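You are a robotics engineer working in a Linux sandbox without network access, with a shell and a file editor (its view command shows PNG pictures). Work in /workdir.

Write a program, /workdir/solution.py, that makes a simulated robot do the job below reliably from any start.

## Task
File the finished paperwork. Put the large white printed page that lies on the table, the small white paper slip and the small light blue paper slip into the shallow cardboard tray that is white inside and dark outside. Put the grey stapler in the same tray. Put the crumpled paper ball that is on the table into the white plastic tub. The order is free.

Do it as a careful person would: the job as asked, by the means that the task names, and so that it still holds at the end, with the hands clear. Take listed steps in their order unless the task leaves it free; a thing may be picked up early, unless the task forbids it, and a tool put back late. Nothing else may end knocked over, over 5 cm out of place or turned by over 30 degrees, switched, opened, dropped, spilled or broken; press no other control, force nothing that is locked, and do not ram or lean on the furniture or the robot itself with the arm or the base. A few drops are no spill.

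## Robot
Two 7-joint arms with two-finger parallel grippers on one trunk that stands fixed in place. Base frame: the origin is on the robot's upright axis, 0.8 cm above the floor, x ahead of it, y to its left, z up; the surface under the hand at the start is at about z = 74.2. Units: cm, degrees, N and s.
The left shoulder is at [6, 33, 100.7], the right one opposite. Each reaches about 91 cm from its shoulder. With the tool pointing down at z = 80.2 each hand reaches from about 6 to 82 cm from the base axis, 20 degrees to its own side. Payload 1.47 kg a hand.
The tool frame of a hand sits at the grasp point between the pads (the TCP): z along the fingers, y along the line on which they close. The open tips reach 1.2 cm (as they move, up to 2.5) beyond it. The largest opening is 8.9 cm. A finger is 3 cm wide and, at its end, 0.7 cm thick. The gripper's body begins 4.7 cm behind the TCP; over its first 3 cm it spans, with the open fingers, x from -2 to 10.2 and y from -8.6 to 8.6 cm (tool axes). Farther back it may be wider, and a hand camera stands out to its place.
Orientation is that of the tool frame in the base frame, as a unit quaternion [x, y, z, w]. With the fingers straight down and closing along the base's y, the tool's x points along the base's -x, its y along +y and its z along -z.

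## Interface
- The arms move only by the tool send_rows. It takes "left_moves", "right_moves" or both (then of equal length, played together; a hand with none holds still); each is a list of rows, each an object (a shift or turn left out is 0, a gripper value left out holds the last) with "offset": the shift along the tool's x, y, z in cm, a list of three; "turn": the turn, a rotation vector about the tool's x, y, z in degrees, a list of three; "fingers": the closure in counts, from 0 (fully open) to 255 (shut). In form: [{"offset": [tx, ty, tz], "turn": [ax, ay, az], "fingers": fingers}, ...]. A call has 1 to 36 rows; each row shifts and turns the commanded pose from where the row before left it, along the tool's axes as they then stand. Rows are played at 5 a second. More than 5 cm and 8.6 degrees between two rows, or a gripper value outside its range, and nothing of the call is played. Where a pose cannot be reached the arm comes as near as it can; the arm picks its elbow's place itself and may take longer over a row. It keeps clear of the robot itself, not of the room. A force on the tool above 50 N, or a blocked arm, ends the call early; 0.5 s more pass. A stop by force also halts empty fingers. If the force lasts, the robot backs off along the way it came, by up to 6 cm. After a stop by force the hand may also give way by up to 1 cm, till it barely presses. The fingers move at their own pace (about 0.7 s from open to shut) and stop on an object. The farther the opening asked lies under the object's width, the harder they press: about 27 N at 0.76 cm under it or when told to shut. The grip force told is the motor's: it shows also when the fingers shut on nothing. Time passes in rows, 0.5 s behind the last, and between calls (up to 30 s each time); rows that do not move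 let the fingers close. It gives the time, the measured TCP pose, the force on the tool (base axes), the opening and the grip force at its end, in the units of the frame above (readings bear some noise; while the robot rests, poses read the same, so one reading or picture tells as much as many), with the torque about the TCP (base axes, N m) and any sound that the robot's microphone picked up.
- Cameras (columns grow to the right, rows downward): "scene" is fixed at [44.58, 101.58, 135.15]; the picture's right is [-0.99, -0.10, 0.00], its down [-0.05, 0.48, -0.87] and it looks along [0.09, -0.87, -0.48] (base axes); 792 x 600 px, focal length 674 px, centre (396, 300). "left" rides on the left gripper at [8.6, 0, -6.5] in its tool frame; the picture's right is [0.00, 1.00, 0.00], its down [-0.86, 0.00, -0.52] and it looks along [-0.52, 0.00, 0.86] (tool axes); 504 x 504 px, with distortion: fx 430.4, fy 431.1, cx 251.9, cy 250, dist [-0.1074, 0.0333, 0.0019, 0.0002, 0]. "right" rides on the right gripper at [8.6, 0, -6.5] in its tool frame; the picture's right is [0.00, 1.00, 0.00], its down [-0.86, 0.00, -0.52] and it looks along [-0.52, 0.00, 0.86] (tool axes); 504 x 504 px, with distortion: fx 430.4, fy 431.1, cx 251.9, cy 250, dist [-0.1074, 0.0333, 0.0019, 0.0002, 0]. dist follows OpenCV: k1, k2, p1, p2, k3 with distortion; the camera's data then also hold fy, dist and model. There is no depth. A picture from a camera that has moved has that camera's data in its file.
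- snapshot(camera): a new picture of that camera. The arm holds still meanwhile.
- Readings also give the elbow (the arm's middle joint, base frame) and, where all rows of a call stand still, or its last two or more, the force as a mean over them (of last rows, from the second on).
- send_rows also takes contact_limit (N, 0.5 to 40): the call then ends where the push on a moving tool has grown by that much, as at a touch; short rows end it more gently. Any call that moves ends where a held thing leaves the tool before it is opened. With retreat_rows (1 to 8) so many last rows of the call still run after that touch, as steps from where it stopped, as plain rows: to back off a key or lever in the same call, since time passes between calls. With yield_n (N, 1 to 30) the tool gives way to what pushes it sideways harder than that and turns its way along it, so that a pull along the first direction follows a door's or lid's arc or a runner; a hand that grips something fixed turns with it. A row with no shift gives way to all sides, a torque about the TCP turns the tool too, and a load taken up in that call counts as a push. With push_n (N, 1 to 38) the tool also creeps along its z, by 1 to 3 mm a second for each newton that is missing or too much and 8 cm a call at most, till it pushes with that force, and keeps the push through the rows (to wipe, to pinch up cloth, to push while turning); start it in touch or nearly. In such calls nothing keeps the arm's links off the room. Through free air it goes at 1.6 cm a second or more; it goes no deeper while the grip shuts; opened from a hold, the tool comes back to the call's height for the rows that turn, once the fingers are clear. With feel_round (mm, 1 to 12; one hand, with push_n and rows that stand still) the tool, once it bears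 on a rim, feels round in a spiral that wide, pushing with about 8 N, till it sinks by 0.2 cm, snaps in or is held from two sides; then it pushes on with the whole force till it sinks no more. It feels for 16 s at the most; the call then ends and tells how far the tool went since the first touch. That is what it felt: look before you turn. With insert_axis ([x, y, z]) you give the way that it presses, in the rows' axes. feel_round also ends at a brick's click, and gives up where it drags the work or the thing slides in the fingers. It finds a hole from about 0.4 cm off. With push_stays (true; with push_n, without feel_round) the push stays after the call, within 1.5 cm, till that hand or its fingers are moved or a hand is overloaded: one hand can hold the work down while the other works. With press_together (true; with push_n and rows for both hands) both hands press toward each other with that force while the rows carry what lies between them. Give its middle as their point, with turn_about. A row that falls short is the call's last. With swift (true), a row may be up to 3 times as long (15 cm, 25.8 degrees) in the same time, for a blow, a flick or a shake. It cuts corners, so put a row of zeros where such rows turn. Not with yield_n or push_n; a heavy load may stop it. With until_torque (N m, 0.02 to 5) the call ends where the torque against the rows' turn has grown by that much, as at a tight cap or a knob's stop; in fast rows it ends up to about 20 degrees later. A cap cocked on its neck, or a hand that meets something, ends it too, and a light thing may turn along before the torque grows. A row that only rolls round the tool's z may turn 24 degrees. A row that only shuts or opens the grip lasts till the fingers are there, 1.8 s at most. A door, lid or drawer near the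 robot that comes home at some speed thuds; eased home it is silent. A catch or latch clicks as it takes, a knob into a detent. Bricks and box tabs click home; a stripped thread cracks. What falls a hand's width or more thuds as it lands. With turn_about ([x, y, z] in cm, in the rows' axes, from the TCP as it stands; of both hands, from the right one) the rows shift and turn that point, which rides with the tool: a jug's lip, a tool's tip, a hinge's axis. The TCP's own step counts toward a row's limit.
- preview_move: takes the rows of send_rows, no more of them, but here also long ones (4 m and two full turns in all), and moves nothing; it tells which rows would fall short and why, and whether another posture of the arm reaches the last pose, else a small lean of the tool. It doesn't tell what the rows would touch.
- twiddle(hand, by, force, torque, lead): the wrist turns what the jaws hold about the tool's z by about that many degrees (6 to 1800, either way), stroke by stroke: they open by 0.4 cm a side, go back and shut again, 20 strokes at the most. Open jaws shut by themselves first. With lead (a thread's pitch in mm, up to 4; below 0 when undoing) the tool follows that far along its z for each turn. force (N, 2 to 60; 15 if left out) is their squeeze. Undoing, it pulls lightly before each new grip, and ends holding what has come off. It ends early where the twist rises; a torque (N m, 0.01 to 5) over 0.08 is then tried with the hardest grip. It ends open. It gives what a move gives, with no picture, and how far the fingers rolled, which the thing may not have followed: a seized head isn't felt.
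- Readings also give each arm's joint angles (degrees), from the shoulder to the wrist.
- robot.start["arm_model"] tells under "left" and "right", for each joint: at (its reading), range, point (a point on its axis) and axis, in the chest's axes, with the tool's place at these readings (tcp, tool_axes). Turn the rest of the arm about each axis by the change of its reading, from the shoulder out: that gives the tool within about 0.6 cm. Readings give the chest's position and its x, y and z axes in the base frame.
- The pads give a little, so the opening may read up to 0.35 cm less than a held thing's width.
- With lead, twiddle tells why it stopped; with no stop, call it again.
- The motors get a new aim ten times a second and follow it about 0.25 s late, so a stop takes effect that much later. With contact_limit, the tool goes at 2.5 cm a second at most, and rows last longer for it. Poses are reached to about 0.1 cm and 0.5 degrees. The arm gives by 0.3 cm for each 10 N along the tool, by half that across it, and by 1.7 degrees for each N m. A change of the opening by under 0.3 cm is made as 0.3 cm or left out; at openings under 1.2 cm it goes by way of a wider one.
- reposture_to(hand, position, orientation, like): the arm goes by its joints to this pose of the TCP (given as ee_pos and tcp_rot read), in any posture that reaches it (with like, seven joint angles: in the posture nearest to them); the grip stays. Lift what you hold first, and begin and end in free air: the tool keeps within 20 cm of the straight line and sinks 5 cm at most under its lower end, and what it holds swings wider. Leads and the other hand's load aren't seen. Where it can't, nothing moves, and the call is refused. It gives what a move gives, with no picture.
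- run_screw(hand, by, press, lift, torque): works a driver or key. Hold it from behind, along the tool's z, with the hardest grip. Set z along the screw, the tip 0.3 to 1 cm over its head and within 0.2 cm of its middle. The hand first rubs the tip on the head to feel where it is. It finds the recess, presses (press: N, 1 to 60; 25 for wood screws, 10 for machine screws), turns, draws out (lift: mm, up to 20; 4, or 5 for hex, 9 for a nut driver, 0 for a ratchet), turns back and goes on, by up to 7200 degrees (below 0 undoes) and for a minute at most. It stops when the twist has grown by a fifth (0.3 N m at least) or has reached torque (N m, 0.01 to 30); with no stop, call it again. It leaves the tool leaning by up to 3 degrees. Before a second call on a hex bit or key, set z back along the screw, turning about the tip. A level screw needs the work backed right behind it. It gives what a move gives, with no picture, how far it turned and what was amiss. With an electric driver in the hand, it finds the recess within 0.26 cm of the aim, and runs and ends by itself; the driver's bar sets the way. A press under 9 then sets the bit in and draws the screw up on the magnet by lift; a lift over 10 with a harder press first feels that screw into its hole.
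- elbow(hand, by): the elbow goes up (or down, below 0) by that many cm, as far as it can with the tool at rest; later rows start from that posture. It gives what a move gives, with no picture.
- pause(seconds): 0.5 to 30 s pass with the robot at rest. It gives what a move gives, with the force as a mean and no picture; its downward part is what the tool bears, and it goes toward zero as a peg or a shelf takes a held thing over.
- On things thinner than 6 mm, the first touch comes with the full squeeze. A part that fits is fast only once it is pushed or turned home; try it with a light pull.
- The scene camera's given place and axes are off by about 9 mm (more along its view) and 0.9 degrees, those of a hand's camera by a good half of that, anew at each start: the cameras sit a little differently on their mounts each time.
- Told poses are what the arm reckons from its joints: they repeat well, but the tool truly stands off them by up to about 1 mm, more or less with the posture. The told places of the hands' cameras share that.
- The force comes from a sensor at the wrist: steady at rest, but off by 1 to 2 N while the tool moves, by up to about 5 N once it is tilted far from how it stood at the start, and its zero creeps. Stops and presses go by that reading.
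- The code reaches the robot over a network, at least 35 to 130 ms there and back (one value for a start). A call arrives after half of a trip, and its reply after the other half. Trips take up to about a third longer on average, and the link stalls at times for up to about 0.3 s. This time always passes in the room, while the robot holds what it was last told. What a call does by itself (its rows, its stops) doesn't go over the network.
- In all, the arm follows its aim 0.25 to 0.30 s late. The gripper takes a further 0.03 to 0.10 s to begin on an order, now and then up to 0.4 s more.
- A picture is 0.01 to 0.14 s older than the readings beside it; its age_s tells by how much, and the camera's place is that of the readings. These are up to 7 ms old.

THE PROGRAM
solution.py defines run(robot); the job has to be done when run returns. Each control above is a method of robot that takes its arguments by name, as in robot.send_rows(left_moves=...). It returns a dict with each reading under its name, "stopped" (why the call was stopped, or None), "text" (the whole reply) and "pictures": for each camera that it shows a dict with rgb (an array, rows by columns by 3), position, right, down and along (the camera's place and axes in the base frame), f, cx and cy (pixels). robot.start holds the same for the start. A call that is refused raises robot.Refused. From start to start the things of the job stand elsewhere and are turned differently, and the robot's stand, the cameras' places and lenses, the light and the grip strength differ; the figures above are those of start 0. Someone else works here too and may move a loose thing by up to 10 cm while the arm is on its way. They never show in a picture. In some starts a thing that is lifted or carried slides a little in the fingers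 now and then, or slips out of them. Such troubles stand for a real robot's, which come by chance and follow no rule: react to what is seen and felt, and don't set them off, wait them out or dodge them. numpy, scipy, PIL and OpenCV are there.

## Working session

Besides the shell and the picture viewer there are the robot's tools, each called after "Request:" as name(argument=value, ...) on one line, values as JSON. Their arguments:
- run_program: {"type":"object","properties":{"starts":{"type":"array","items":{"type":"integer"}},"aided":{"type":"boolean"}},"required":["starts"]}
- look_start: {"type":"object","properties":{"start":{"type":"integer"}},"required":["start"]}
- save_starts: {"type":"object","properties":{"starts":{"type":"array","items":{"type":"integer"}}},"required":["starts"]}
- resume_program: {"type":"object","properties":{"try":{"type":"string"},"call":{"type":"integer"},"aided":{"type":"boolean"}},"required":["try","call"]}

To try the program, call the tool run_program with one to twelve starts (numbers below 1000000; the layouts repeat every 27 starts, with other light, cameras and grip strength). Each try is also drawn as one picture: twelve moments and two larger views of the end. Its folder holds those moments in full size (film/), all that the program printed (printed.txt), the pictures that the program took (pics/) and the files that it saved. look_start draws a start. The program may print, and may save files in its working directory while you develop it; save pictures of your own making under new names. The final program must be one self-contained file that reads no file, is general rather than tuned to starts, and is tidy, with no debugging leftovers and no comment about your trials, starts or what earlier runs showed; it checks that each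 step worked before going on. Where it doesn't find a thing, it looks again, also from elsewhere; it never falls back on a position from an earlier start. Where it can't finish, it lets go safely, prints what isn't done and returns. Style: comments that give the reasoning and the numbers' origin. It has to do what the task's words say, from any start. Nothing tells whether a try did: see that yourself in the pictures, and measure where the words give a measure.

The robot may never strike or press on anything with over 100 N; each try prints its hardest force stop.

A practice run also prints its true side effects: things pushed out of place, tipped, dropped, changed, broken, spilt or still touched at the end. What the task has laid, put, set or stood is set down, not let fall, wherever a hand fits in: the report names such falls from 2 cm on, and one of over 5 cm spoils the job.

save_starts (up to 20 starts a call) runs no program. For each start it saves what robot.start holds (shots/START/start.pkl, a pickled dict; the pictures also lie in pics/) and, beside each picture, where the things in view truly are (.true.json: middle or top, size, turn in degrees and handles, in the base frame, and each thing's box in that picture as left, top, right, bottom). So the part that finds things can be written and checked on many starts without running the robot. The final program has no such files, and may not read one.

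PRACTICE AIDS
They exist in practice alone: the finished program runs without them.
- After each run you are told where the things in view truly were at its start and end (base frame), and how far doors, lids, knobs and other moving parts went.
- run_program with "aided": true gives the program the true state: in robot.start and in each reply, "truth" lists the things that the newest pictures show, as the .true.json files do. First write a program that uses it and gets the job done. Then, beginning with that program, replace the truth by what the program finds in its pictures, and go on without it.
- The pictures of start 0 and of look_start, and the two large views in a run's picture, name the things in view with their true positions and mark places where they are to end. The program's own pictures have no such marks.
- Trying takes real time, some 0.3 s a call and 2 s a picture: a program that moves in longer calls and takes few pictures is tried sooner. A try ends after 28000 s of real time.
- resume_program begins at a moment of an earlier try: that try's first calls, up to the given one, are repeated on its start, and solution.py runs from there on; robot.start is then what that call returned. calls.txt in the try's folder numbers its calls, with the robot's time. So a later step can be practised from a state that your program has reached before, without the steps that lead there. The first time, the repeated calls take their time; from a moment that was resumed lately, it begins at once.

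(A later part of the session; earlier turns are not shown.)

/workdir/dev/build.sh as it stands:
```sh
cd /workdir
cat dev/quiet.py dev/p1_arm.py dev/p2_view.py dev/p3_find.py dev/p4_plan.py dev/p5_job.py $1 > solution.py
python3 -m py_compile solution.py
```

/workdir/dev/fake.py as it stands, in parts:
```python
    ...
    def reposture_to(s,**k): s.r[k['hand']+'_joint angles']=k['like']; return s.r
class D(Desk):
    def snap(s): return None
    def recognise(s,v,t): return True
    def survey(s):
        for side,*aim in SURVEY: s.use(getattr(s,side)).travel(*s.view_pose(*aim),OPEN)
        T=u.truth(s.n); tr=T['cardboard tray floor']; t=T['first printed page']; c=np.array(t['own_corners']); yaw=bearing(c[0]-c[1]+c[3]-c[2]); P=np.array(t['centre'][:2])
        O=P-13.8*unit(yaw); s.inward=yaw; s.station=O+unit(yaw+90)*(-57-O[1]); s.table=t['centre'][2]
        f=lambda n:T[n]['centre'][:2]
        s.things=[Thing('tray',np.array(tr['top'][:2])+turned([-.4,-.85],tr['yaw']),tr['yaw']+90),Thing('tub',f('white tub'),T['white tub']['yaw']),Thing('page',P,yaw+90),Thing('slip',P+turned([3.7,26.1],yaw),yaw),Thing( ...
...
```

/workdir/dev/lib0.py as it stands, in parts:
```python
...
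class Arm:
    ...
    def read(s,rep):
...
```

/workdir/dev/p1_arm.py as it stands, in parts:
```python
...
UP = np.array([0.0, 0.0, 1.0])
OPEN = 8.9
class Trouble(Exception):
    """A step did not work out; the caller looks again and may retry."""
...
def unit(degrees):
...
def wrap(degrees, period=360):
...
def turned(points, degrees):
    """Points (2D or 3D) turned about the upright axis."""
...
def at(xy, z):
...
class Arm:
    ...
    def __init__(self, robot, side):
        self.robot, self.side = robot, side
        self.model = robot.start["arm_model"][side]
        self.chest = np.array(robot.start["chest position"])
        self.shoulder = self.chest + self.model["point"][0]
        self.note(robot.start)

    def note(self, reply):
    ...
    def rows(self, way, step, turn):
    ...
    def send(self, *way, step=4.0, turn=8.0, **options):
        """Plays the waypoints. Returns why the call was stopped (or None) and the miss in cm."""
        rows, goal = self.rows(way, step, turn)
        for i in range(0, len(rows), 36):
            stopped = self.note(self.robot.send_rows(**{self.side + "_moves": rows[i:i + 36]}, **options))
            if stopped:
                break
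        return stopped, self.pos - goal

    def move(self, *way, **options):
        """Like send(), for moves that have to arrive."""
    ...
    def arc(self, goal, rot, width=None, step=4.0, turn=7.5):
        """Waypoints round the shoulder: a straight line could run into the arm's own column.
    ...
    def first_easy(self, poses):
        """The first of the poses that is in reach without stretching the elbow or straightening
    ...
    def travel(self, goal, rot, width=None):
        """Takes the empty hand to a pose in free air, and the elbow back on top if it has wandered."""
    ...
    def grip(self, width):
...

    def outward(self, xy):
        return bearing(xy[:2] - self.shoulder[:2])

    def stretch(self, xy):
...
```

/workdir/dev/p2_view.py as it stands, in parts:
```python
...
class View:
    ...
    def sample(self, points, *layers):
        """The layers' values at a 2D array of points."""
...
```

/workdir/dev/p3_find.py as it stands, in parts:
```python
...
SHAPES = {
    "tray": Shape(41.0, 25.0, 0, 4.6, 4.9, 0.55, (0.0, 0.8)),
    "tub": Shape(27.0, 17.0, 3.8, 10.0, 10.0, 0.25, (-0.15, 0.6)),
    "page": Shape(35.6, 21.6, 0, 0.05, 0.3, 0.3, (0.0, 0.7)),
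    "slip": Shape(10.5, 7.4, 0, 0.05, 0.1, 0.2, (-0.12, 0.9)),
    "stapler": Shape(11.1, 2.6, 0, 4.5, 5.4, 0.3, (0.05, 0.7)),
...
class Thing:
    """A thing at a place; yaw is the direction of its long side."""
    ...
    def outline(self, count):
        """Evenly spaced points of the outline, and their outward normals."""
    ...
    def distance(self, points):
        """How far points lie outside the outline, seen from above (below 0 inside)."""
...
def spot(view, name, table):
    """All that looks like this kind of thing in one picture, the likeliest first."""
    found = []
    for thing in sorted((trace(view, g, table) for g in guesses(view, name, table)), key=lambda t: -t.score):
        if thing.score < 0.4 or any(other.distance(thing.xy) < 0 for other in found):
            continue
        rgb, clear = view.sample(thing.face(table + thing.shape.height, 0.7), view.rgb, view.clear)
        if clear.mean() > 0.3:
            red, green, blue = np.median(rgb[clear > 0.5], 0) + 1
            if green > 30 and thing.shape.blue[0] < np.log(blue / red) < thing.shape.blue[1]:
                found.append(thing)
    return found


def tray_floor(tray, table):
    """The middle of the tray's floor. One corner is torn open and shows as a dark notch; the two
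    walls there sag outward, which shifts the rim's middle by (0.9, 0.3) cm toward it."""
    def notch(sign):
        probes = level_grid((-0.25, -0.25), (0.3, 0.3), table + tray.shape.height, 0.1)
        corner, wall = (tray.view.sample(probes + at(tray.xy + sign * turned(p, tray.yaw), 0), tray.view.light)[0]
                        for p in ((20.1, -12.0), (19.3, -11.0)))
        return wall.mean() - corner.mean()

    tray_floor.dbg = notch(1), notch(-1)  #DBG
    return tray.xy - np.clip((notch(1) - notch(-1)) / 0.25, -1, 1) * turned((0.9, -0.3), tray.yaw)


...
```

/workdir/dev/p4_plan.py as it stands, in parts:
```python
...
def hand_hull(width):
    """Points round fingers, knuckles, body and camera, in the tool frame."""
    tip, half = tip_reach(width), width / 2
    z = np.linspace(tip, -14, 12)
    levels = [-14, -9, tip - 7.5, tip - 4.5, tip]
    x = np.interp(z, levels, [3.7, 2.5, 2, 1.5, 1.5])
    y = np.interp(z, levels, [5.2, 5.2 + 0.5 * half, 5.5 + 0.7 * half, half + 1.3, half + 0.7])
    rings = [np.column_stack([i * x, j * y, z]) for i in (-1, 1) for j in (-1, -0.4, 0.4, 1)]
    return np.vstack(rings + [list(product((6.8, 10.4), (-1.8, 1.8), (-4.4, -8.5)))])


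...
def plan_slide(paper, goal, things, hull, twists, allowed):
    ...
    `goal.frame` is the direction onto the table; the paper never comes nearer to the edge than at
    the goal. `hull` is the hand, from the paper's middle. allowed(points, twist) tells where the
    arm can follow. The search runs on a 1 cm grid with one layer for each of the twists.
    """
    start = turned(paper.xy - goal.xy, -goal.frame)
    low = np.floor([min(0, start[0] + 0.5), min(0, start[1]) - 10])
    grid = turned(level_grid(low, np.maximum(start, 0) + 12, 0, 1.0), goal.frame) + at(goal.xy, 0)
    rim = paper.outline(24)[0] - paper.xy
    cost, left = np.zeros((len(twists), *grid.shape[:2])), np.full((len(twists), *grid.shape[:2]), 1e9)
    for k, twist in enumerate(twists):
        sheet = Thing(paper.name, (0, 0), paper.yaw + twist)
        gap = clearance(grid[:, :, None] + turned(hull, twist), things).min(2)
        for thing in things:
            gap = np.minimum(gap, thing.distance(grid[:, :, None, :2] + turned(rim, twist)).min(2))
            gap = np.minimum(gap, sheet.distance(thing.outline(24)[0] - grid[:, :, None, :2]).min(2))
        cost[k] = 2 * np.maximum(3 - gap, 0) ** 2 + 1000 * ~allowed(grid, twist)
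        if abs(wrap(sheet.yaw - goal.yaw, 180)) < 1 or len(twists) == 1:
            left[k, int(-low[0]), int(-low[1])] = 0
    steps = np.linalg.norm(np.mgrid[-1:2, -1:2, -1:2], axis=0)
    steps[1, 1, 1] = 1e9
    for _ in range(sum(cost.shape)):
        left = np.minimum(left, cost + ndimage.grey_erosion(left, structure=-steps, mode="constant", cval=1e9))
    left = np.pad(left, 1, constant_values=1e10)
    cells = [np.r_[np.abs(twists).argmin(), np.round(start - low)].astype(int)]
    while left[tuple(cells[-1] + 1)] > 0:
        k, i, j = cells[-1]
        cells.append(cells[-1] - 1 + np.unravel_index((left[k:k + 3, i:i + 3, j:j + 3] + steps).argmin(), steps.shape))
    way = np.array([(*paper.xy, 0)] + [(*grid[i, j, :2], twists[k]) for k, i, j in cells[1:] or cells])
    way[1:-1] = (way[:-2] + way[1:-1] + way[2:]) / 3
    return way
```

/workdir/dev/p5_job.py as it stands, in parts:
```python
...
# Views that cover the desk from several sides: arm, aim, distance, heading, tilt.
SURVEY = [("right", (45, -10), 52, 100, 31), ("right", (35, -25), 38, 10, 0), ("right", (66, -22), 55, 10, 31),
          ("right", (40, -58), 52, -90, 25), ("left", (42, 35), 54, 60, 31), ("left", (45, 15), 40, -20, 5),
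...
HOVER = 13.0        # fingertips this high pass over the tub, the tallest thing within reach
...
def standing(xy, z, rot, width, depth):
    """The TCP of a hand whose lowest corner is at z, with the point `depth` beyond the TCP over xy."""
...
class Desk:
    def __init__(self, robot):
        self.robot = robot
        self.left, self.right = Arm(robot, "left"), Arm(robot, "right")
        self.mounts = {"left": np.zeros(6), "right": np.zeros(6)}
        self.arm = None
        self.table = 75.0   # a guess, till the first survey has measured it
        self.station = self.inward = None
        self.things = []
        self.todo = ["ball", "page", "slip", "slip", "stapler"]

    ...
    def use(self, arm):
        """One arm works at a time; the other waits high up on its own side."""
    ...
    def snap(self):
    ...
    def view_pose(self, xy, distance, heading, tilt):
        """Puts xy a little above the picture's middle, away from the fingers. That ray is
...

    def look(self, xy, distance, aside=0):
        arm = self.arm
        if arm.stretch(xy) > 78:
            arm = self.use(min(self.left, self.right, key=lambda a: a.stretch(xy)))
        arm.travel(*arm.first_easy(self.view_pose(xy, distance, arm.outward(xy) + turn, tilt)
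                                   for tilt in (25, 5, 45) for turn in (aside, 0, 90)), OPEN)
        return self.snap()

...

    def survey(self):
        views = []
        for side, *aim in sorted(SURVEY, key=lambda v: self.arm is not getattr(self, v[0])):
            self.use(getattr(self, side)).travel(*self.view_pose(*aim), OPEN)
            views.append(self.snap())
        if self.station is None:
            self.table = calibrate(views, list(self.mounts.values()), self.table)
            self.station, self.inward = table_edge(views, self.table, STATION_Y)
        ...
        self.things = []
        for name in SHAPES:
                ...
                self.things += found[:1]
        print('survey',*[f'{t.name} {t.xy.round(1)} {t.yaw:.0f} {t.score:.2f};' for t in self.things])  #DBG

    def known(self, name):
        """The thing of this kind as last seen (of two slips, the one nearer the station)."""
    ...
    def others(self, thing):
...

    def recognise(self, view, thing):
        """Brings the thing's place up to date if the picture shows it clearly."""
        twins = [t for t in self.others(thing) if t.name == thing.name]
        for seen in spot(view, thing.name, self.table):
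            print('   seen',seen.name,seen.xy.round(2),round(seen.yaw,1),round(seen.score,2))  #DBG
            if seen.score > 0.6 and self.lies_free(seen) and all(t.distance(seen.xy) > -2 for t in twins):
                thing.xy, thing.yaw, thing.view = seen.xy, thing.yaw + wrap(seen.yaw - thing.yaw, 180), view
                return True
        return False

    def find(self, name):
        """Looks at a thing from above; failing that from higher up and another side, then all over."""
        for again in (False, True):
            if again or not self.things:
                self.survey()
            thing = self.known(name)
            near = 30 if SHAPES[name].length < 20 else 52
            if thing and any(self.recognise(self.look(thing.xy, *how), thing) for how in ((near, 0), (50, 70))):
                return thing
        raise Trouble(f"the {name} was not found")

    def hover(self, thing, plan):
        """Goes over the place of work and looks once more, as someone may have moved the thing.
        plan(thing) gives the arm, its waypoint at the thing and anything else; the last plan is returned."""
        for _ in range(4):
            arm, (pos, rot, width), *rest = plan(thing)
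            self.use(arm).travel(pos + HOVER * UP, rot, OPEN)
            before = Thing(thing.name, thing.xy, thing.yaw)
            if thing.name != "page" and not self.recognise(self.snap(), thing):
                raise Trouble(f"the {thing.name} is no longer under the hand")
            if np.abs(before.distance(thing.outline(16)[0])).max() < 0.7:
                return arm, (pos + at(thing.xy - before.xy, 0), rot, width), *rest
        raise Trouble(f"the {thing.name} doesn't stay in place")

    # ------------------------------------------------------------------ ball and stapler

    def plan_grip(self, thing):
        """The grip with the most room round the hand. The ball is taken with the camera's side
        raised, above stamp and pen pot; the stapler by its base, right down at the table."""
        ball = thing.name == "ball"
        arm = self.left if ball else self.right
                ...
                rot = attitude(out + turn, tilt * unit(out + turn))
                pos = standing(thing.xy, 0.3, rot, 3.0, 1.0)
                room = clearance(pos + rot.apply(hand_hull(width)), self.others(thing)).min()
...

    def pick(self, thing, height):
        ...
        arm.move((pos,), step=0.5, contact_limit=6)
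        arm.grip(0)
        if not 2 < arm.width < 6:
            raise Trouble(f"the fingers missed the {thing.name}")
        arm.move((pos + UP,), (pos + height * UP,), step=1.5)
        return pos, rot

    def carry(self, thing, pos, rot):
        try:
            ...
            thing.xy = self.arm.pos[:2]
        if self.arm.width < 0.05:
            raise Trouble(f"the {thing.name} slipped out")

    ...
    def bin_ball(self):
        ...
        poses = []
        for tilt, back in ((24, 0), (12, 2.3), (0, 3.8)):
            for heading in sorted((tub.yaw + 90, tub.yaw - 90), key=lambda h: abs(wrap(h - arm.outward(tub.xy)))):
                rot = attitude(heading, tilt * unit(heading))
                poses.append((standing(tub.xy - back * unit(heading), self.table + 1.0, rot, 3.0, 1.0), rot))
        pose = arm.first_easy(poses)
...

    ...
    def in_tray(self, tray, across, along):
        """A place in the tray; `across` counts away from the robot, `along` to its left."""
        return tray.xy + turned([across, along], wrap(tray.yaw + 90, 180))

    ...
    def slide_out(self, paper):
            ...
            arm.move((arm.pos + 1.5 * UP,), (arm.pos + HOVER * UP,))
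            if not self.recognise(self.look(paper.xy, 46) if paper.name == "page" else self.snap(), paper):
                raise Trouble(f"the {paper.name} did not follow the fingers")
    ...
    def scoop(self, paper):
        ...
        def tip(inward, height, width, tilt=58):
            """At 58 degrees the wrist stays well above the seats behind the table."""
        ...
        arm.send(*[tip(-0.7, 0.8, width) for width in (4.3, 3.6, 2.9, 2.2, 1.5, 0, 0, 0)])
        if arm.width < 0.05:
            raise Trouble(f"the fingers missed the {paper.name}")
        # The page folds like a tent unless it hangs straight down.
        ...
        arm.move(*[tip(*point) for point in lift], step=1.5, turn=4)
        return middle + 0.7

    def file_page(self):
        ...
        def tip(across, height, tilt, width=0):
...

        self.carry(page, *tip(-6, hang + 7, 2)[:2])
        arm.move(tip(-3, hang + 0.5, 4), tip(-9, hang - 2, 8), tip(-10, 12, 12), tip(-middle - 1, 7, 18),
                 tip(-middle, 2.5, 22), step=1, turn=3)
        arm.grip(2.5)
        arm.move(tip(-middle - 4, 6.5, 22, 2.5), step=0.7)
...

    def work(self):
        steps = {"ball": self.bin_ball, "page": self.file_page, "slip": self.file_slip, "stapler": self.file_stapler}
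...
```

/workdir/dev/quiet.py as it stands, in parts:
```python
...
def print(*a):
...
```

View /workdir/dev/m0.jpg

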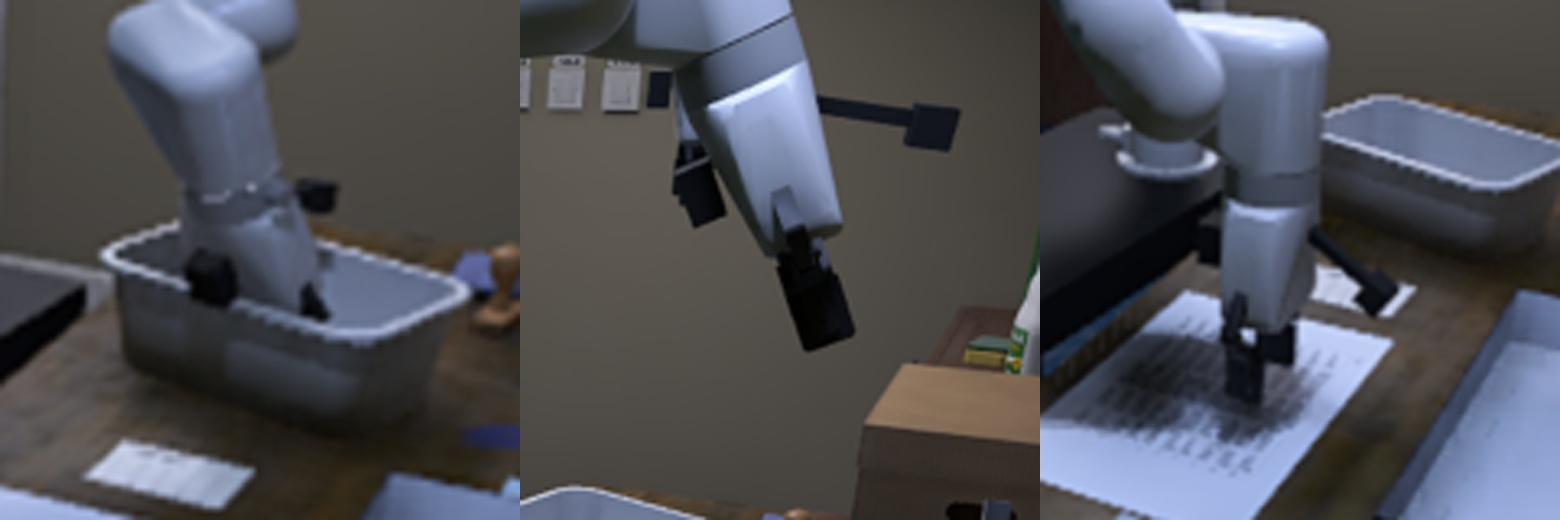

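```bash
cd /workdir && python3 - <<'E'
def sub(f,*pairs):
    s=open(f).read()
    for a,b in pairs:
        if isinstance(a,tuple):
            i=s.index(a[0]); j=s.index(a[1],i) if a[1] else len(s); s=s[:i]+b+s[j:]
        else:
            assert s.count(a)==1,(a,s.count(a)); s=s.replace(a,b)
    open(f,'w').write(s)
import inspect
open('dev/ed.py','w').write('''def sub(f,*pairs):
    f='/workdir/dev/'+f
    s=open(f).read()
    for a,b in pairs:
        if isinstance(a,tuple):
            i=s.index(a[0]); j=s.index(a[1],i) if a[1] else len(s); s=s[:i]+b+s[j:]
        else:
            assert s.count(a)==1,(a,s.count(a)); s=s.replace(a,b)
    open(f,'w').write(s)
''')
sub('dev/p3_find.py',
("""            red, green, blue = np.median(rgb[clear > 0.5], 0) + 1
            if green > 30 and thing.shape.blue[0] < np.log(blue / red) < thing.shape.blue[1]:""",
"""            red, _, blue = np.median(rgb[clear > 0.5], 0) + 1
            low, high = thing.shape.blue
            if np.percentile(rgb[clear > 0.5, 1], 90) > 55 and low < np.log(blue / red) < high:"""),
(("        corner, wall = (tray.view","    tray_floor.dbg"),"""        (corner, clear), (wall, _) = (view.sample(probes + at(tray.xy + sign * turned(p, tray.yaw), 0),
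                                                  view.light, view.clear) for p in ((20.1, -12.0), (19.3, -11.0)))
        return (wall.mean() - corner.mean()) * clear.min()

"""),
("def tray_floor(tray, table):","def tray_floor(view, tray, table):"))
sub('dev/p4_plan.py',
("""fingers, knuckles, body and camera, in""","""fingers, knuckles, body, camera and the box opposite it, in"""),
("""    return np.vstack(rings + [list(product((6.8, 10.4), (-1.8, 1.8), (-4.4, -8.5)))])""",
"""    boxes = [*product((6.8, 10.4), (-1.8, 1.8), (-4.4, -8.5)), *product((-4, -6), (-2, 2), (-8.8, -13))]
    return np.vstack(rings + [boxes])"""),
("    cost, left = np.zeros((len(twists), *grid.shape[:2])), np.full((len(twists), *grid.shape[:2]), 1e9)\n",
 "    cost, room = np.zeros((2, len(twists), *grid.shape[:2]))\n    left = np.full(cost.shape, 1e9)\n"),
("        cost[k] = 2 * np.maximum","        room[k], cost[k] = gap, 2 * np.maximum"),
("    way = np.array([(*paper.xy, 0)]","""    # Tray and tub are narrower at the foot than their outlines, by 1 to 2 cm.
    if min(room[tuple(c)] for c in cells) < min(room[tuple(cells[0])], 0) - 1.5:
        raise Trouble(f"there is no free way for the {paper.name}")
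    way = np.array([(*paper.xy, 0)]"""))
sub('dev/p1_arm.py',
("        self.note(robot.start)\n","        self.shut = False\n        self.note(robot.start)\n"),
("        rows, goal = self.rows(way, step, turn)\n","        rows, goal = self.rows(way, step, turn)\n        self.shut = rows[-1].get(\"fingers\", 255 * self.shut) == 255\n"),
("    def outward(self","""    def holds(self):
        \"\"\"Shut on nothing, the opening reads 0; on a sheet of paper 0.16 cm.\"\"\"
        return self.shut and self.width > 0.07

    def outward(self"""))
sub('dev/p5_job.py',
(("SURVEY = [","HOVER ="),'''SURVEY = [("right", (42, -14), 54, 100, 31), ("right", (35, -25), 38, 10, 0), ("right", (71, -12), 55, 5, 31),
          ("right", (69, -32), 55, -5, 31), ("right", (40, -54), 52, -90, 25), ("left", (42, 35), 54, 60, 31),
          ("left", (45, 15), 40, -20, 5), ("left", (48, 3), 50, -90, 31), ("left", (65, 18), 50, -15, 31)]
'''),
(("    def look(self","    def survey"),'''    def look(self, thing, distance, aside=0):
        """A picture from above; tray and page fit in only if they lie across it."""
        arm = self.arm
        if arm.stretch(thing.xy) > 78 and thing.name != "tray":
            arm = self.use(min(self.left, self.right, key=lambda a: a.stretch(thing.xy)))
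        heading = arm.outward(thing.xy)
        if thing.shape.length > 30:
            heading += wrap(thing.yaw + 90 - heading, 180)
        arm.travel(*arm.first_easy(self.view_pose(thing.xy, distance, heading + turn, tilt)
                                   for tilt in (25, 5, 45) for turn in (aside, 0, 90)), OPEN)
        return self.snap()

    def lies_free(self, seen, things):
        """Whether it is on the table, and not just a part of one of the other things."""
        return (seen.xy - self.station) @ unit(self.inward) > 0 and all(
            min(t.distance(seen.xy), seen.distance(t.xy)) > 0 for t in things)

'''),
(("        self.things = []\n        for name in SHAPES","        print('survey'"),'''        found = [t for view in views for name in set(self.todo) | {"tray", "tub"}
                 for t in spot(view, name, self.table)]
        self.things, wanted = [], self.todo + ["tray", "tub"]
        # Large things are seldom whole in a picture, and seldom matched by chance: they get a bonus.
        for thing in sorted(found, key=lambda t: -t.score - t.shape.length / 200):
            if thing.name in wanted and thing.score > 0.5 and self.lies_free(thing, self.things):
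                self.things.append(thing)
                wanted.remove(thing.name)
'''),
(("    def recognise(","    # ------------------------------------------------------------------ ball and"),'''    def recognise(self, view, thing):
        """Brings the thing's place up to date if the picture shows it. Where it is expected, half
        of its outline will do; elsewhere it takes two thirds."""
        for seen in spot(view, thing.name, self.table):
            print('   seen',seen.name,*seen.xy.round(2),round(seen.yaw,1),round(seen.score,2))  #DBG
            needed = 0.5 if np.linalg.norm(seen.xy - thing.xy) < 1.5 else 0.67
            if seen.score > needed and self.lies_free(seen, self.others(thing)):
                thing.xy, thing.yaw, thing.view = seen.xy, thing.yaw + wrap(seen.yaw - thing.yaw, 180), view
                return True
        return False

    def inspect(self, thing):
        """Looks at a thing from above; failing that, from higher up and from other sides."""
        near = 30 if thing.shape.length < 20 else 52
        return any(self.recognise(self.look(thing, *how), thing) for how in ((near, 0), (54, 70), (54, -70)))

    def find(self, name):
        for again in (False, True):
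            if again or not self.things:
                self.survey()
            thing = self.known(name)
            if thing and self.inspect(thing):
                return thing
        raise Trouble(f"the {name} was not found")

    def hover(self, thing, plan):
        """Goes over the place of work and looks once more, as someone may have moved the thing.
        plan(thing) gives the arm, its waypoint at the thing and anything else; the last plan is returned."""
        for _ in range(4):
            arm, (pos, rot, width), *rest = plan(thing)
            self.use(arm).travel(pos + HOVER * UP, rot, OPEN)
            before = Thing(thing.name, thing.xy, thing.yaw)
            if thing.name != "page" and not self.recognise(self.snap(), thing):
                if not self.inspect(thing):
                    raise Trouble(f"the {thing.name} is gone from its place")
                self.use(arm).travel(pos + HOVER * UP, rot)
            if np.abs(before.distance(thing.outline(16)[0])).max() < 0.7:
                return arm, (pos + at(thing.xy - before.xy, 0), rot, width), *rest
        raise Trouble(f"the {thing.name} doesn't stay in place")

'''),
("pos = standing(thing.xy, 0.3, rot, 3.0, 1.0)","pos = standing(thing.xy, 0.6 if ball else 0.3, rot, 3.0, 1.2)"),
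("        arm.grip(0)\n","        arm.grip(0)\n        self.taken_from = pos, rot\n"),
("        self.things = []\n        self.todo","        self.taken_from = None\n        self.things = []\n        self.todo"),
("        if self.arm.width < 0.05:\n","        if not self.arm.holds():\n"),
("        if arm.width < 0.05:\n","        self.taken_from = tip(5, 1.5, 0)[:2]\n        if not arm.holds():\n"),
("((24, 0), (12, 2.3), (0, 3.8))","((8, 1.8), (0, 3.3))"),
("self.table + 1.0, rot, 3.0, 1.0)","self.table + 1.1, rot, 3.0, 1.2)"),
("""            if not self.recognise(self.look(paper.xy, 46) if paper.name == "page" else self.snap(), paper):""",
 """            if not (paper.name == "slip" and self.recognise(self.snap(), paper) or self.inspect(paper)):"""),
("        return tray.xy + turned([across","        return tray_floor(tray.view, tray, self.table) + turned([across"),
(("        self.carry(page, *tip(-6","        arm.grip(2.5)"),'''        print('   floor',self.in_tray(tray,0,0),tray_floor.dbg)  #DBG
        self.carry(page, *tip(-8, hang + 7, 0)[:2])
        # Lowered on its edge, the page would crumple. Instead it is drawn back over the near rim
        # (12.5 cm from the middle), which bends it forward, and then fed in as down a chute.
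        way = [(-8.5, hang + 1.5, 0), (-13.5, hang + 1, 0), (-17.5, 18, 10), (-21.5, 15, 20), (-23, 11.8, 25),
               (-20, 10, 25), (-16, 9, 25), (-11, 7, 25), (-middle, 2.5, 22)]
        arm.move(*[tip(*point) for point in way], step=1, turn=3)
'''),
("        return middle + 0.7\n","        return middle + 0.9\n"),
(("    def work(self",None),'''    def let_go(self):
        """After trouble: what is held goes back to where it came from, and the hand rises clear."""
        arm = self.arm
        if arm.holds():
            pos, rot = self.taken_from
            arm.send((at(arm.pos, max(arm.pos[2], pos[2] + HOVER)),), step=1.5)
            arm.send(*arm.arc(at(pos, arm.pos[2]), rot, step=2.5, turn=5))
            arm.send((pos,), step=0.5, contact_limit=5)
        arm.grip(arm.width + 1.6)
        arm.send((arm.pos - arm.rot.apply(5 * UP),), step=1)
        arm.send((at(arm.pos, max(arm.pos[2], self.table + HOVER + 3)),))

    def work(self):
        steps = {"ball": self.bin_ball, "page": self.file_page, "slip": self.file_slip, "stapler": self.file_stapler}
        for name in list(self.todo):
            for _ in range(3):
                print('=====',name)  #DBG
                try:
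                    thing, box = steps[name]()
                    self.things.remove(thing)
                    self.todo.remove(name)
                    self.find(box.name)
                    break
                except (Trouble, self.robot.Refused) as trouble:
                    print(f"Trouble with the {name}: {trouble}")
                    self.let_go()


def run(robot):
    Desk(robot).work()
'''))
E
sh dev/build.sh; sed -i 's/    def recognise(s,v,t): return True/    def recognise(s,v,t): t.view=None; return True/; s/^class D(Desk):/def tray_floor(v,t,z): return t.xy\ntray_floor.dbg=0\nclass D(Desk):/' dev/fake.py;  export OMP_NUM_THREADS=1; (python3 dev/fake.py $(seq 0 13) > /tmp/f0 & python3 dev/fake.py $(seq 14 26) > /tmp/f1; wait); cat /tmp/f0 /tmp/f1 | grep -v ' 5[78]\. ' | cut -c1-150 | uniq | sed -E 's/ +/ /g' | tr '\n' ';'
```

```text
0 162 1538 5;1 160 1512 6; HARD right file_page 845 [ 59. -30. 80.] [-95. 22. -2.] [ 1. 19. -0. 134. -22. 6. 117.]; HARD right file_page 846 [ 59. -30. 80.] [-95. 22. -2.] [ 1. 19. -0. 134. -22. 6. 117.];2 159 1406 6;3 162 1524 6;4 160 1463 5;5 158 1344 5;6 162 1538 5;7 160 1512 5;8 162 1538 6;9 162 1535 6;10 162 1579 5;11 160 1497 5;12 162 1547 5;13 162 1542 5; HARD left pick 670 [33. 36. 84.] [52. 19. 24.] None;14 162 1579 5; HARD right file_page 845 [ 54. -24. 80.] [-97. 22. -3.] [ 7. 14. -0. 139. -43. 8. 146.]; HARD right file_page 846 [ 54. -24. 80.] [-97. 22. -3.] [ 7. 14. -0. 139. -43. 8. 146.];15 161 1513 5;16 163 1665 5;17 162 1493 5; HARD right file_page 845 [ 55. -23. 80.] [-86. 22. 2.] [ 9. 14. 0. 140. -22. 5. 116.]; HARD right file_page 846 [ 55. -23. 80.] [-86. 22. 2.] [ 9. 14. 0. 140. -22. 5. 116.];18 161 1459 5;19 163 1591 5;20 161 1500 5; HARD left pick 670 [34. 28. 86.] [21. 28. 11.] None;21 161 1481 6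;22 162 1497 6; HARD right file_page 845 [ 60. -36. 81.] [-94. 22. -2.] [ -3. 18. -0. 133. -2. 8. 92.]; HARD right file_page 846 [ 60. -36. 81.] [-94. 22. -2.] [ -3. 18. -0. 133. -2. 8. 92.];23 153 1312 5;24 163 1560 6;25 153 1315 5;26 161 1516 6;
```

Request:
run_program(starts=[116,104,123,121,118,129])

```text
start 116: the program ran to its end; ended at 711 s after 372 calls; force stops 0; side effects: stapler was dropped, not set down; waste was dropped, not set down; stapler was let fall 7 cm into its place; paper ball was let fall 12 cm into its place; picture: runs/013_start116/film.png
truly, at the start (base frame, cm): first printed page middle [41.9, -13.2, 74.6], its own corners [[51.0, 5.6, 74.6], [29.5, 3.5, 74.6], [32.8, -31.9, 74.9], [54.3, -29.8, 74.7]], 100% lying open; cardboard tray top [74.1, -6.6, 74.9], turned -174.0 degrees; loose job slip middle [43.1, 13.1, 74.6], its own corners [[38.1, 9.1, 74.6], [48.6, 9.8, 74.6], [48.0, 17.2, 74.6], [37.6, 16.4, 74.6]], 100% lying open; loose order slip middle [68.3, 21.9, 74.6], its own corners [[64.0, 26.6, 74.6], [65.3, 16.2, 74.6], [72.6, 17.1, 74.6], [71.3, 27.6, 74.6]], 100% lying open; stapler middle [55.4, -37.8, 75.4], turned -84.0 degrees; paper ball middle [52.7, 12.0, 76.6], turned 58.0 degrees; white tub middle [34.9, 44.1, 79.6], turned 4.0 degrees
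truly, at the end (base frame, cm): first printed page middle [73.7, -6.7, 74.9], its own corners [[82.4, 12.2, 74.8], [61.0, 9.8, 74.8], [64.9, -25.6, 75.3], [86.4, -23.2, 75.2]], 100% lying open; cardboard tray top [74.1, -6.6, 74.9], turned -174.0 degrees; loose job slip middle [70.6, 2.1, 74.9], its own corners [[74.8, -2.8, 74.9], [73.7, 7.7, 74.8], [66.4, 6.9, 74.8], [67.4, -3.5, 74.9]], 100% lying open; loose order slip middle [71.8, -10.1, 75.0], its own corners [[67.6, -5.3, 74.9], [68.7, -15.7, 75.0], [76.1, -14.9, 75.0], [74.9, -4.5, 74.9]], 100% lying open; stapler middle [73.7, -19.6, 75.8], turned -85.0 degrees; paper ball middle [30.6, 45.5, 76.9], turned -65.0 degrees; white tub middle [34.9, 44.1, 79.6], turned 4.0 degrees
truly, parts that move: stapler arm turns from 0 (shut) to 5 (open) degrees: -0 at the start, -0 to -0 on the way, -0 at the end; staple carrier turns from 0 (shut) to 10 (open) degrees: -0 at the start, -0 to -0 on the way, -0 at the end; staple magazine slides from 0 (shut) to 60 (open) mm: 0 at the start, 0 to 0 on the way, 0 at the end; punch lever turns from 0 (shut) to 17 (open) degrees: -0 at the start, -0 to -0 on the way, -0 at the end; ink pad lid turns from 0 (shut) to 178 (open) degrees: 178 at the start, 178 to 178 on the way, 178 at the end

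start 104: the program ran to its end; ended at 612 s after 303 calls; force stops 0; side effects: stapler was dropped, not set down; waste was dropped, not set down; stapler was let fall 7 cm into its place; paper ball was let fall 12 cm into its place; picture: runs/013_start104/film.png
truly, at the start (base frame, cm): first printed page middle [35.8, -28.2, 74.8], its own corners [[48.0, -11.4, 74.8], [26.5, -9.6, 74.8], [23.6, -45.1, 75.2], [45.1, -46.9, 75.0]], 100% lying open; cardboard tray top [68.7, -27.5, 75.1], turned 176.0 degrees; loose job slip middle [41.6, -2.6, 74.9], its own corners [[36.0, -5.7, 74.8], [46.4, -6.8, 74.8], [47.2, 0.6, 74.8], [36.8, 1.7, 74.8]], 100% lying open; loose order slip middle [68.0, 1.6, 74.9], its own corners [[64.6, 7.0, 74.8], [64.0, -3.5, 74.8], [71.4, -3.9, 74.8], [71.9, 6.6, 74.8]], 100% lying open; stapler middle [44.7, -54.9, 75.6], turned -94.0 degrees; paper ball middle [69.1, 10.1, 76.8], turned 86.0 degrees; white tub middle [48.9, 18.5, 79.8], turned 34.0 degrees; stapler arm middle [44.6, -54.9, 78.8], turned to -0.0 degrees (shut 0.0, open 5.0); staple carrier middle [44.7, -54.9, 77.6], turned to -0.0 degrees (shut 0.0, open 10.0); staple magazine middle [43.0, -54.8, 77.2], slid to 0.0 (shut 0.0, open 6.0); cardboard tray middle [69.0, -26.7, 77.3], turned 176.0 degrees
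truly, at the end (base frame, cm): first printed page middle [68.7, -28.0, 75.2], its own corners [[81.4, -11.5, 75.0], [59.9, -9.1, 75.0], [56.0, -44.4, 75.6], [77.4, -46.9, 75.5]], 100% lying open; cardboard tray top [68.6, -27.5, 75.1], turned 176.0 degrees; loose job slip middle [69.2, -18.9, 75.2], its own corners [[72.4, -24.5, 75.2], [73.3, -14.0, 75.1], [65.9, -13.4, 75.1], [65.0, -23.8, 75.2]], 100% lying open; loose order slip middle [68.2, -30.9, 75.2], its own corners [[64.8, -25.5, 75.2], [64.2, -36.0, 75.2], [71.6, -36.4, 75.3], [72.2, -25.9, 75.2]], 100% lying open; stapler middle [67.0, -40.5, 76.1], turned -94.0 degrees; paper ball middle [49.2, 15.8, 77.1], turned 46.0 degrees; white tub middle [48.9, 18.5, 79.8], turned 34.0 degrees
truly, parts that move: stapler arm turns from 0 (shut) to 5 (open) degrees: -0 at the start, -0 to -0 on the way, -0 at the end; staple carrier turns from 0 (shut) to 10 (open) degrees: -0 at the start, -0 to -0 on the way, -0 at the end; staple magazine slides from 0 (shut) to 60 (open) mm: 0 at the start, 0 to 0 on the way, 0 at the end; punch lever turns from 0 (shut) to 17 (open) degrees: -0 at the start, -0 to -0 on the way, -0 at the end; ink pad lid turns from 0 (shut) to 178 (open) degrees: 178 at the start, 178 to 178 on the way, 178 at the end

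start 123: the program ran to its end; ended at 631 s after 303 calls; force stops 0; side effects: stapler was dropped, not set down; waste was dropped, not set down; stapler was let fall 7 cm into its place; paper ball was let fall 11 cm into its place; picture: runs/013_start123/film.png
truly, at the start (base frame, cm): first printed page middle [33.8, -24.7, 75.7], its own corners [[45.4, -7.4, 75.7], [23.8, -6.4, 75.7], [22.3, -42.0, 76.0], [43.8, -42.9, 75.8]], 100% lying open; cardboard tray top [63.4, -24.5, 76.0], turned -7.0 degrees; loose job slip middle [38.6, 1.2, 75.7], its own corners [[33.2, -2.2, 75.7], [43.6, -2.9, 75.7], [44.1, 4.5, 75.7], [33.7, 5.2, 75.7]], 100% lying open; loose order slip middle [64.8, 6.4, 75.7], its own corners [[61.2, 11.7, 75.7], [61.0, 1.2, 75.7], [68.4, 1.1, 75.7], [68.6, 11.6, 75.7]], 100% lying open; stapler middle [43.8, -51.0, 76.5], turned -92.0 degrees; paper ball middle [51.1, 7.7, 77.7], turned -174.0 degrees; white tub middle [33.6, 32.6, 80.7], turned 26.0 degrees
truly, at the end (base frame, cm): first printed page middle [62.8, -24.7, 76.0], its own corners [[75.6, -8.3, 76.2], [54.1, -5.8, 75.9], [50.0, -41.1, 76.2], [71.4, -43.6, 76.3]], 100% lying open; cardboard tray top [63.2, -24.4, 76.0], turned -7.0 degrees; loose job slip middle [64.2, -15.6, 76.1], its own corners [[67.2, -21.3, 76.1], [68.5, -10.8, 76.1], [61.2, -9.9, 76.0], [59.8, -20.3, 76.0]], 100% lying open; loose order slip middle [62.5, -27.1, 76.1], its own corners [[65.6, -32.8, 76.1], [66.8, -22.3, 76.1], [59.5, -21.5, 76.0], [58.3, -31.9, 76.0]], 100% lying open; stapler middle [61.0, -37.4, 76.8], turned -88.0 degrees; paper ball middle [30.2, 26.8, 78.0], turned 179.0 degrees; white tub middle [33.6, 32.6, 80.7], turned 26.0 degrees
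truly, parts that move: stapler arm turns from 0 (shut) to 5 (open) degrees: -0 at the start, -0 to -0 on the way, -0 at the end; staple carrier turns from 0 (shut) to 10 (open) degrees: -0 at the start, -0 to -0 on the way, -0 at the end; punch lever turns from 0 (shut) to 17 (open) degrees: -0 at the start, -0 to -0 on the way, -0 at the end; ink pad lid turns from 0 (shut) to 178 (open) degrees: 178 at the start, 178 to 178 on the way, 178 at the end; staple magazine slides from 0 (shut) to 60 (open) mm: 0 at the start, 0 to 0 on the way, 0 at the end

start 121: the program ran to its end; ended at 692 s after 332 calls; force stops 0; side effects: stapler was dropped, not set down; waste was dropped, not set down; stapler was let fall 6 cm into its place; paper ball was let fall 11 cm into its place; picture: runs/013_start121/film.png
truly, at the start (base frame, cm): first printed page middle [43.0, -17.5, 75.3], its own corners [[55.5, -0.8, 75.3], [34.0, 1.3, 75.3], [30.5, -34.1, 75.6], [51.9, -36.3, 75.4]], 100% lying open; cardboard tray top [75.8, -17.3, 75.6], turned 175.0 degrees; loose job slip middle [49.2, 8.1, 75.3], its own corners [[43.5, 5.0, 75.3], [53.9, 3.8, 75.3], [54.8, 11.1, 75.3], [44.4, 12.4, 75.3]], 100% lying open; loose order slip middle [75.6, 11.8, 75.3], its own corners [[72.3, 17.3, 75.3], [71.5, 6.8, 75.3], [78.9, 6.3, 75.3], [79.7, 16.8, 75.3]], 100% lying open; stapler middle [51.5, -44.3, 76.0], turned -95.0 degrees; paper ball middle [60.1, 11.6, 77.3], turned -21.0 degrees; white tub middle [54.9, 32.7, 80.2], turned 173.0 degrees; stapler arm middle [51.4, -44.3, 79.2], turned to -0.0 degrees (shut 0.0, open 5.0)
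truly, at the end (base frame, cm): first printed page middle [75.7, -17.3, 75.6], its own corners [[88.2, -0.7, 75.5], [66.7, 1.4, 75.5], [63.2, -34.0, 76.1], [84.7, -36.1, 75.9]], 100% lying open; cardboard tray top [75.8, -17.3, 75.6], turned 175.0 degrees; loose job slip middle [76.6, -8.0, 75.6], its own corners [[79.9, -13.5, 75.6], [80.6, -3.0, 75.5], [73.2, -2.5, 75.5], [72.5, -13.0, 75.6]], 100% lying open; loose order slip middle [75.1, -20.5, 75.7], its own corners [[71.9, -15.0, 75.6], [71.0, -25.5, 75.7], [78.4, -26.1, 75.7], [79.3, -15.6, 75.6]], 100% lying open; stapler middle [74.2, -29.8, 76.5], turned -98.0 degrees; paper ball middle [50.7, 29.9, 77.9], turned 128.0 degrees; white tub middle [54.9, 32.7, 80.3], turned 173.0 degrees
truly, parts that move: stapler arm turns from 0 (shut) to 5 (open) degrees: -0 at the start, -0 to -0 on the way, -0 at the end; staple magazine slides from 0 (shut) to 60 (open) mm: 0 at the start, 0 to 0 on the way, 0 at the end; staple carrier turns from 0 (shut) to 10 (open) degrees: -0 at the start, -0 to -0 on the way, -0 at the end; punch lever turns from 0 (shut) to 17 (open) degrees: -0 at the start, -0 to -0 on the way, -0 at the end; ink pad lid turns from 0 (shut) to 178 (open) degrees: 178 at the start, 178 to 178 on the way, 178 at the end

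start 118: the program ran to its end; ended at 632 s after 306 calls; force stops 0; side effects: stapler was dropped, not set down; waste was dropped, not set down; stapler was let fall 7 cm into its place; paper ball was let fall 12 cm into its place; picture: runs/013_start118/film.png
truly, at the start (base frame, cm): first printed page middle [35.9, -19.1, 74.7], its own corners [[47.6, -1.8, 74.7], [26.0, -0.7, 74.7], [24.2, -36.3, 75.1], [45.8, -37.4, 74.9]], 100% lying open; cardboard tray top [68.8, -17.3, 75.0], turned 178.0 degrees; loose job slip middle [40.9, 6.8, 74.8], its own corners [[35.4, 3.5, 74.7], [45.9, 2.7, 74.7], [46.4, 10.1, 74.7], [35.9, 10.8, 74.7]], 100% lying open; loose order slip middle [67.1, 11.8, 74.7], its own corners [[63.5, 17.1, 74.7], [63.3, 6.6, 74.7], [70.7, 6.5, 74.7], [70.9, 17.0, 74.7]], 100% lying open; stapler middle [45.7, -45.4, 75.5], turned -92.0 degrees; paper ball middle [31.5, 11.5, 76.7], turned -177.0 degrees; white tub middle [43.6, 24.8, 79.7], turned 173.0 degrees
truly, at the end (base frame, cm): first printed page middle [68.4, -17.3, 75.0], its own corners [[80.0, 0.0, 74.9], [58.4, 1.0, 74.9], [56.9, -34.6, 75.5], [78.4, -35.5, 75.3]], 100% lying open; cardboard tray top [68.7, -17.2, 75.0], turned 178.0 degrees; loose job slip middle [68.7, -8.6, 75.0], its own corners [[72.2, -14.0, 75.1], [72.6, -3.5, 75.0], [65.2, -3.2, 75.0], [64.8, -13.7, 75.1]], 100% lying open; loose order slip middle [68.1, -20.5, 75.1], its own corners [[64.6, -15.1, 75.1], [64.2, -25.6, 75.1], [71.6, -25.9, 75.1], [72.0, -15.4, 75.1]], 100% lying open; stapler middle [66.6, -30.3, 76.0], turned -90.0 degrees; paper ball middle [46.0, 24.6, 77.0], turned 71.0 degrees; white tub middle [43.6, 24.8, 79.7], turned 173.0 degrees
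truly, parts that move: stapler arm turns from 0 (shut) to 5 (open) degrees: -0 at the start, -0 to -0 on the way, -0 at the end; staple carrier turns from 0 (shut) to 10 (open) degrees: -0 at the start, -0 to -0 on the way, -0 at the end; staple magazine slides from 0 (shut) to 60 (open) mm: 0 at the start, 0 to 0 on the way, 0 at the end; ink pad lid turns from 0 (shut) to 178 (open) degrees: 178 at the start, 178 to 178 on the way, 178 at the end; punch lever turns from 0 (shut) to 17 (open) degrees: -0 at the start, -0 to -0 on the way, -0 at the end

start 129: the program ran to its end; ended at 719 s after 367 calls; force stops 0; side effects: stapler was dropped, not set down; waste was dropped, not set down; stapler was let fall 7 cm into its place; paper ball was let fall 12 cm into its place; picture: runs/013_start129/film.png
truly, at the start (base frame, cm): first printed page middle [34.1, -27.3, 74.6], its own corners [[45.7, -10.0, 74.6], [24.1, -9.0, 74.6], [22.5, -44.6, 75.0], [44.1, -45.5, 74.8]], 100% lying open; cardboard tray top [66.9, -25.3, 74.9], turned 178.0 degrees; loose job slip middle [38.9, -1.4, 74.7], its own corners [[33.4, -4.8, 74.6], [43.9, -5.5, 74.6], [44.4, 1.9, 74.6], [33.9, 2.6, 74.6]], 100% lying open; loose order slip middle [65.1, 3.7, 74.6], its own corners [[61.5, 9.0, 74.6], [61.3, -1.5, 74.6], [68.7, -1.6, 74.6], [68.9, 8.9, 74.6]], 100% lying open; stapler middle [44.0, -53.6, 75.4], turned -92.0 degrees; paper ball middle [48.9, 21.1, 76.6], turned -87.0 degrees; white tub middle [36.1, 28.5, 79.6], turned 85.0 degrees
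truly, at the end (base frame, cm): first printed page middle [66.9, -25.3, 74.9], its own corners [[78.4, -7.9, 74.8], [56.8, -7.1, 74.8], [55.5, -42.6, 75.4], [77.0, -43.5, 75.2]], 100% lying open; cardboard tray top [66.9, -25.3, 74.9], turned 178.0 degrees; loose job slip middle [67.2, -16.7, 74.9], its own corners [[70.7, -22.2, 75.0], [71.2, -11.7, 74.9], [63.8, -11.3, 74.9], [63.3, -21.8, 75.0]], 100% lying open; loose order slip middle [66.7, -28.5, 75.0], its own corners [[70.2, -33.9, 75.0], [70.6, -23.5, 75.0], [63.2, -23.2, 75.0], [62.8, -33.6, 75.0]], 100% lying open; stapler middle [64.9, -38.5, 75.9], turned -90.0 degrees; white tub middle [34.6, 20.9, 79.6], turned 85.0 degrees
truly, parts that move: stapler arm turns from 0 (shut) to 5 (open) degrees: -0 at the start, -0 to -0 on the way, -0 at the end; staple carrier turns from 0 (shut) to 10 (open) degrees: -0 at the start, -0 to -0 on the way, -0 at the end; punch lever turns from 0 (shut) to 17 (open) degrees: -0 at the start, -0 to -0 on the way, -0 at the end; ink pad lid turns from 0 (shut) to 178 (open) degrees: 178 at the start, 178 to 178 on the way, 178 at the end; staple magazine slides from 0 (shut) to 60 (open) mm: 0 at the start, 0 to 0 on the way, 0 at the end
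```

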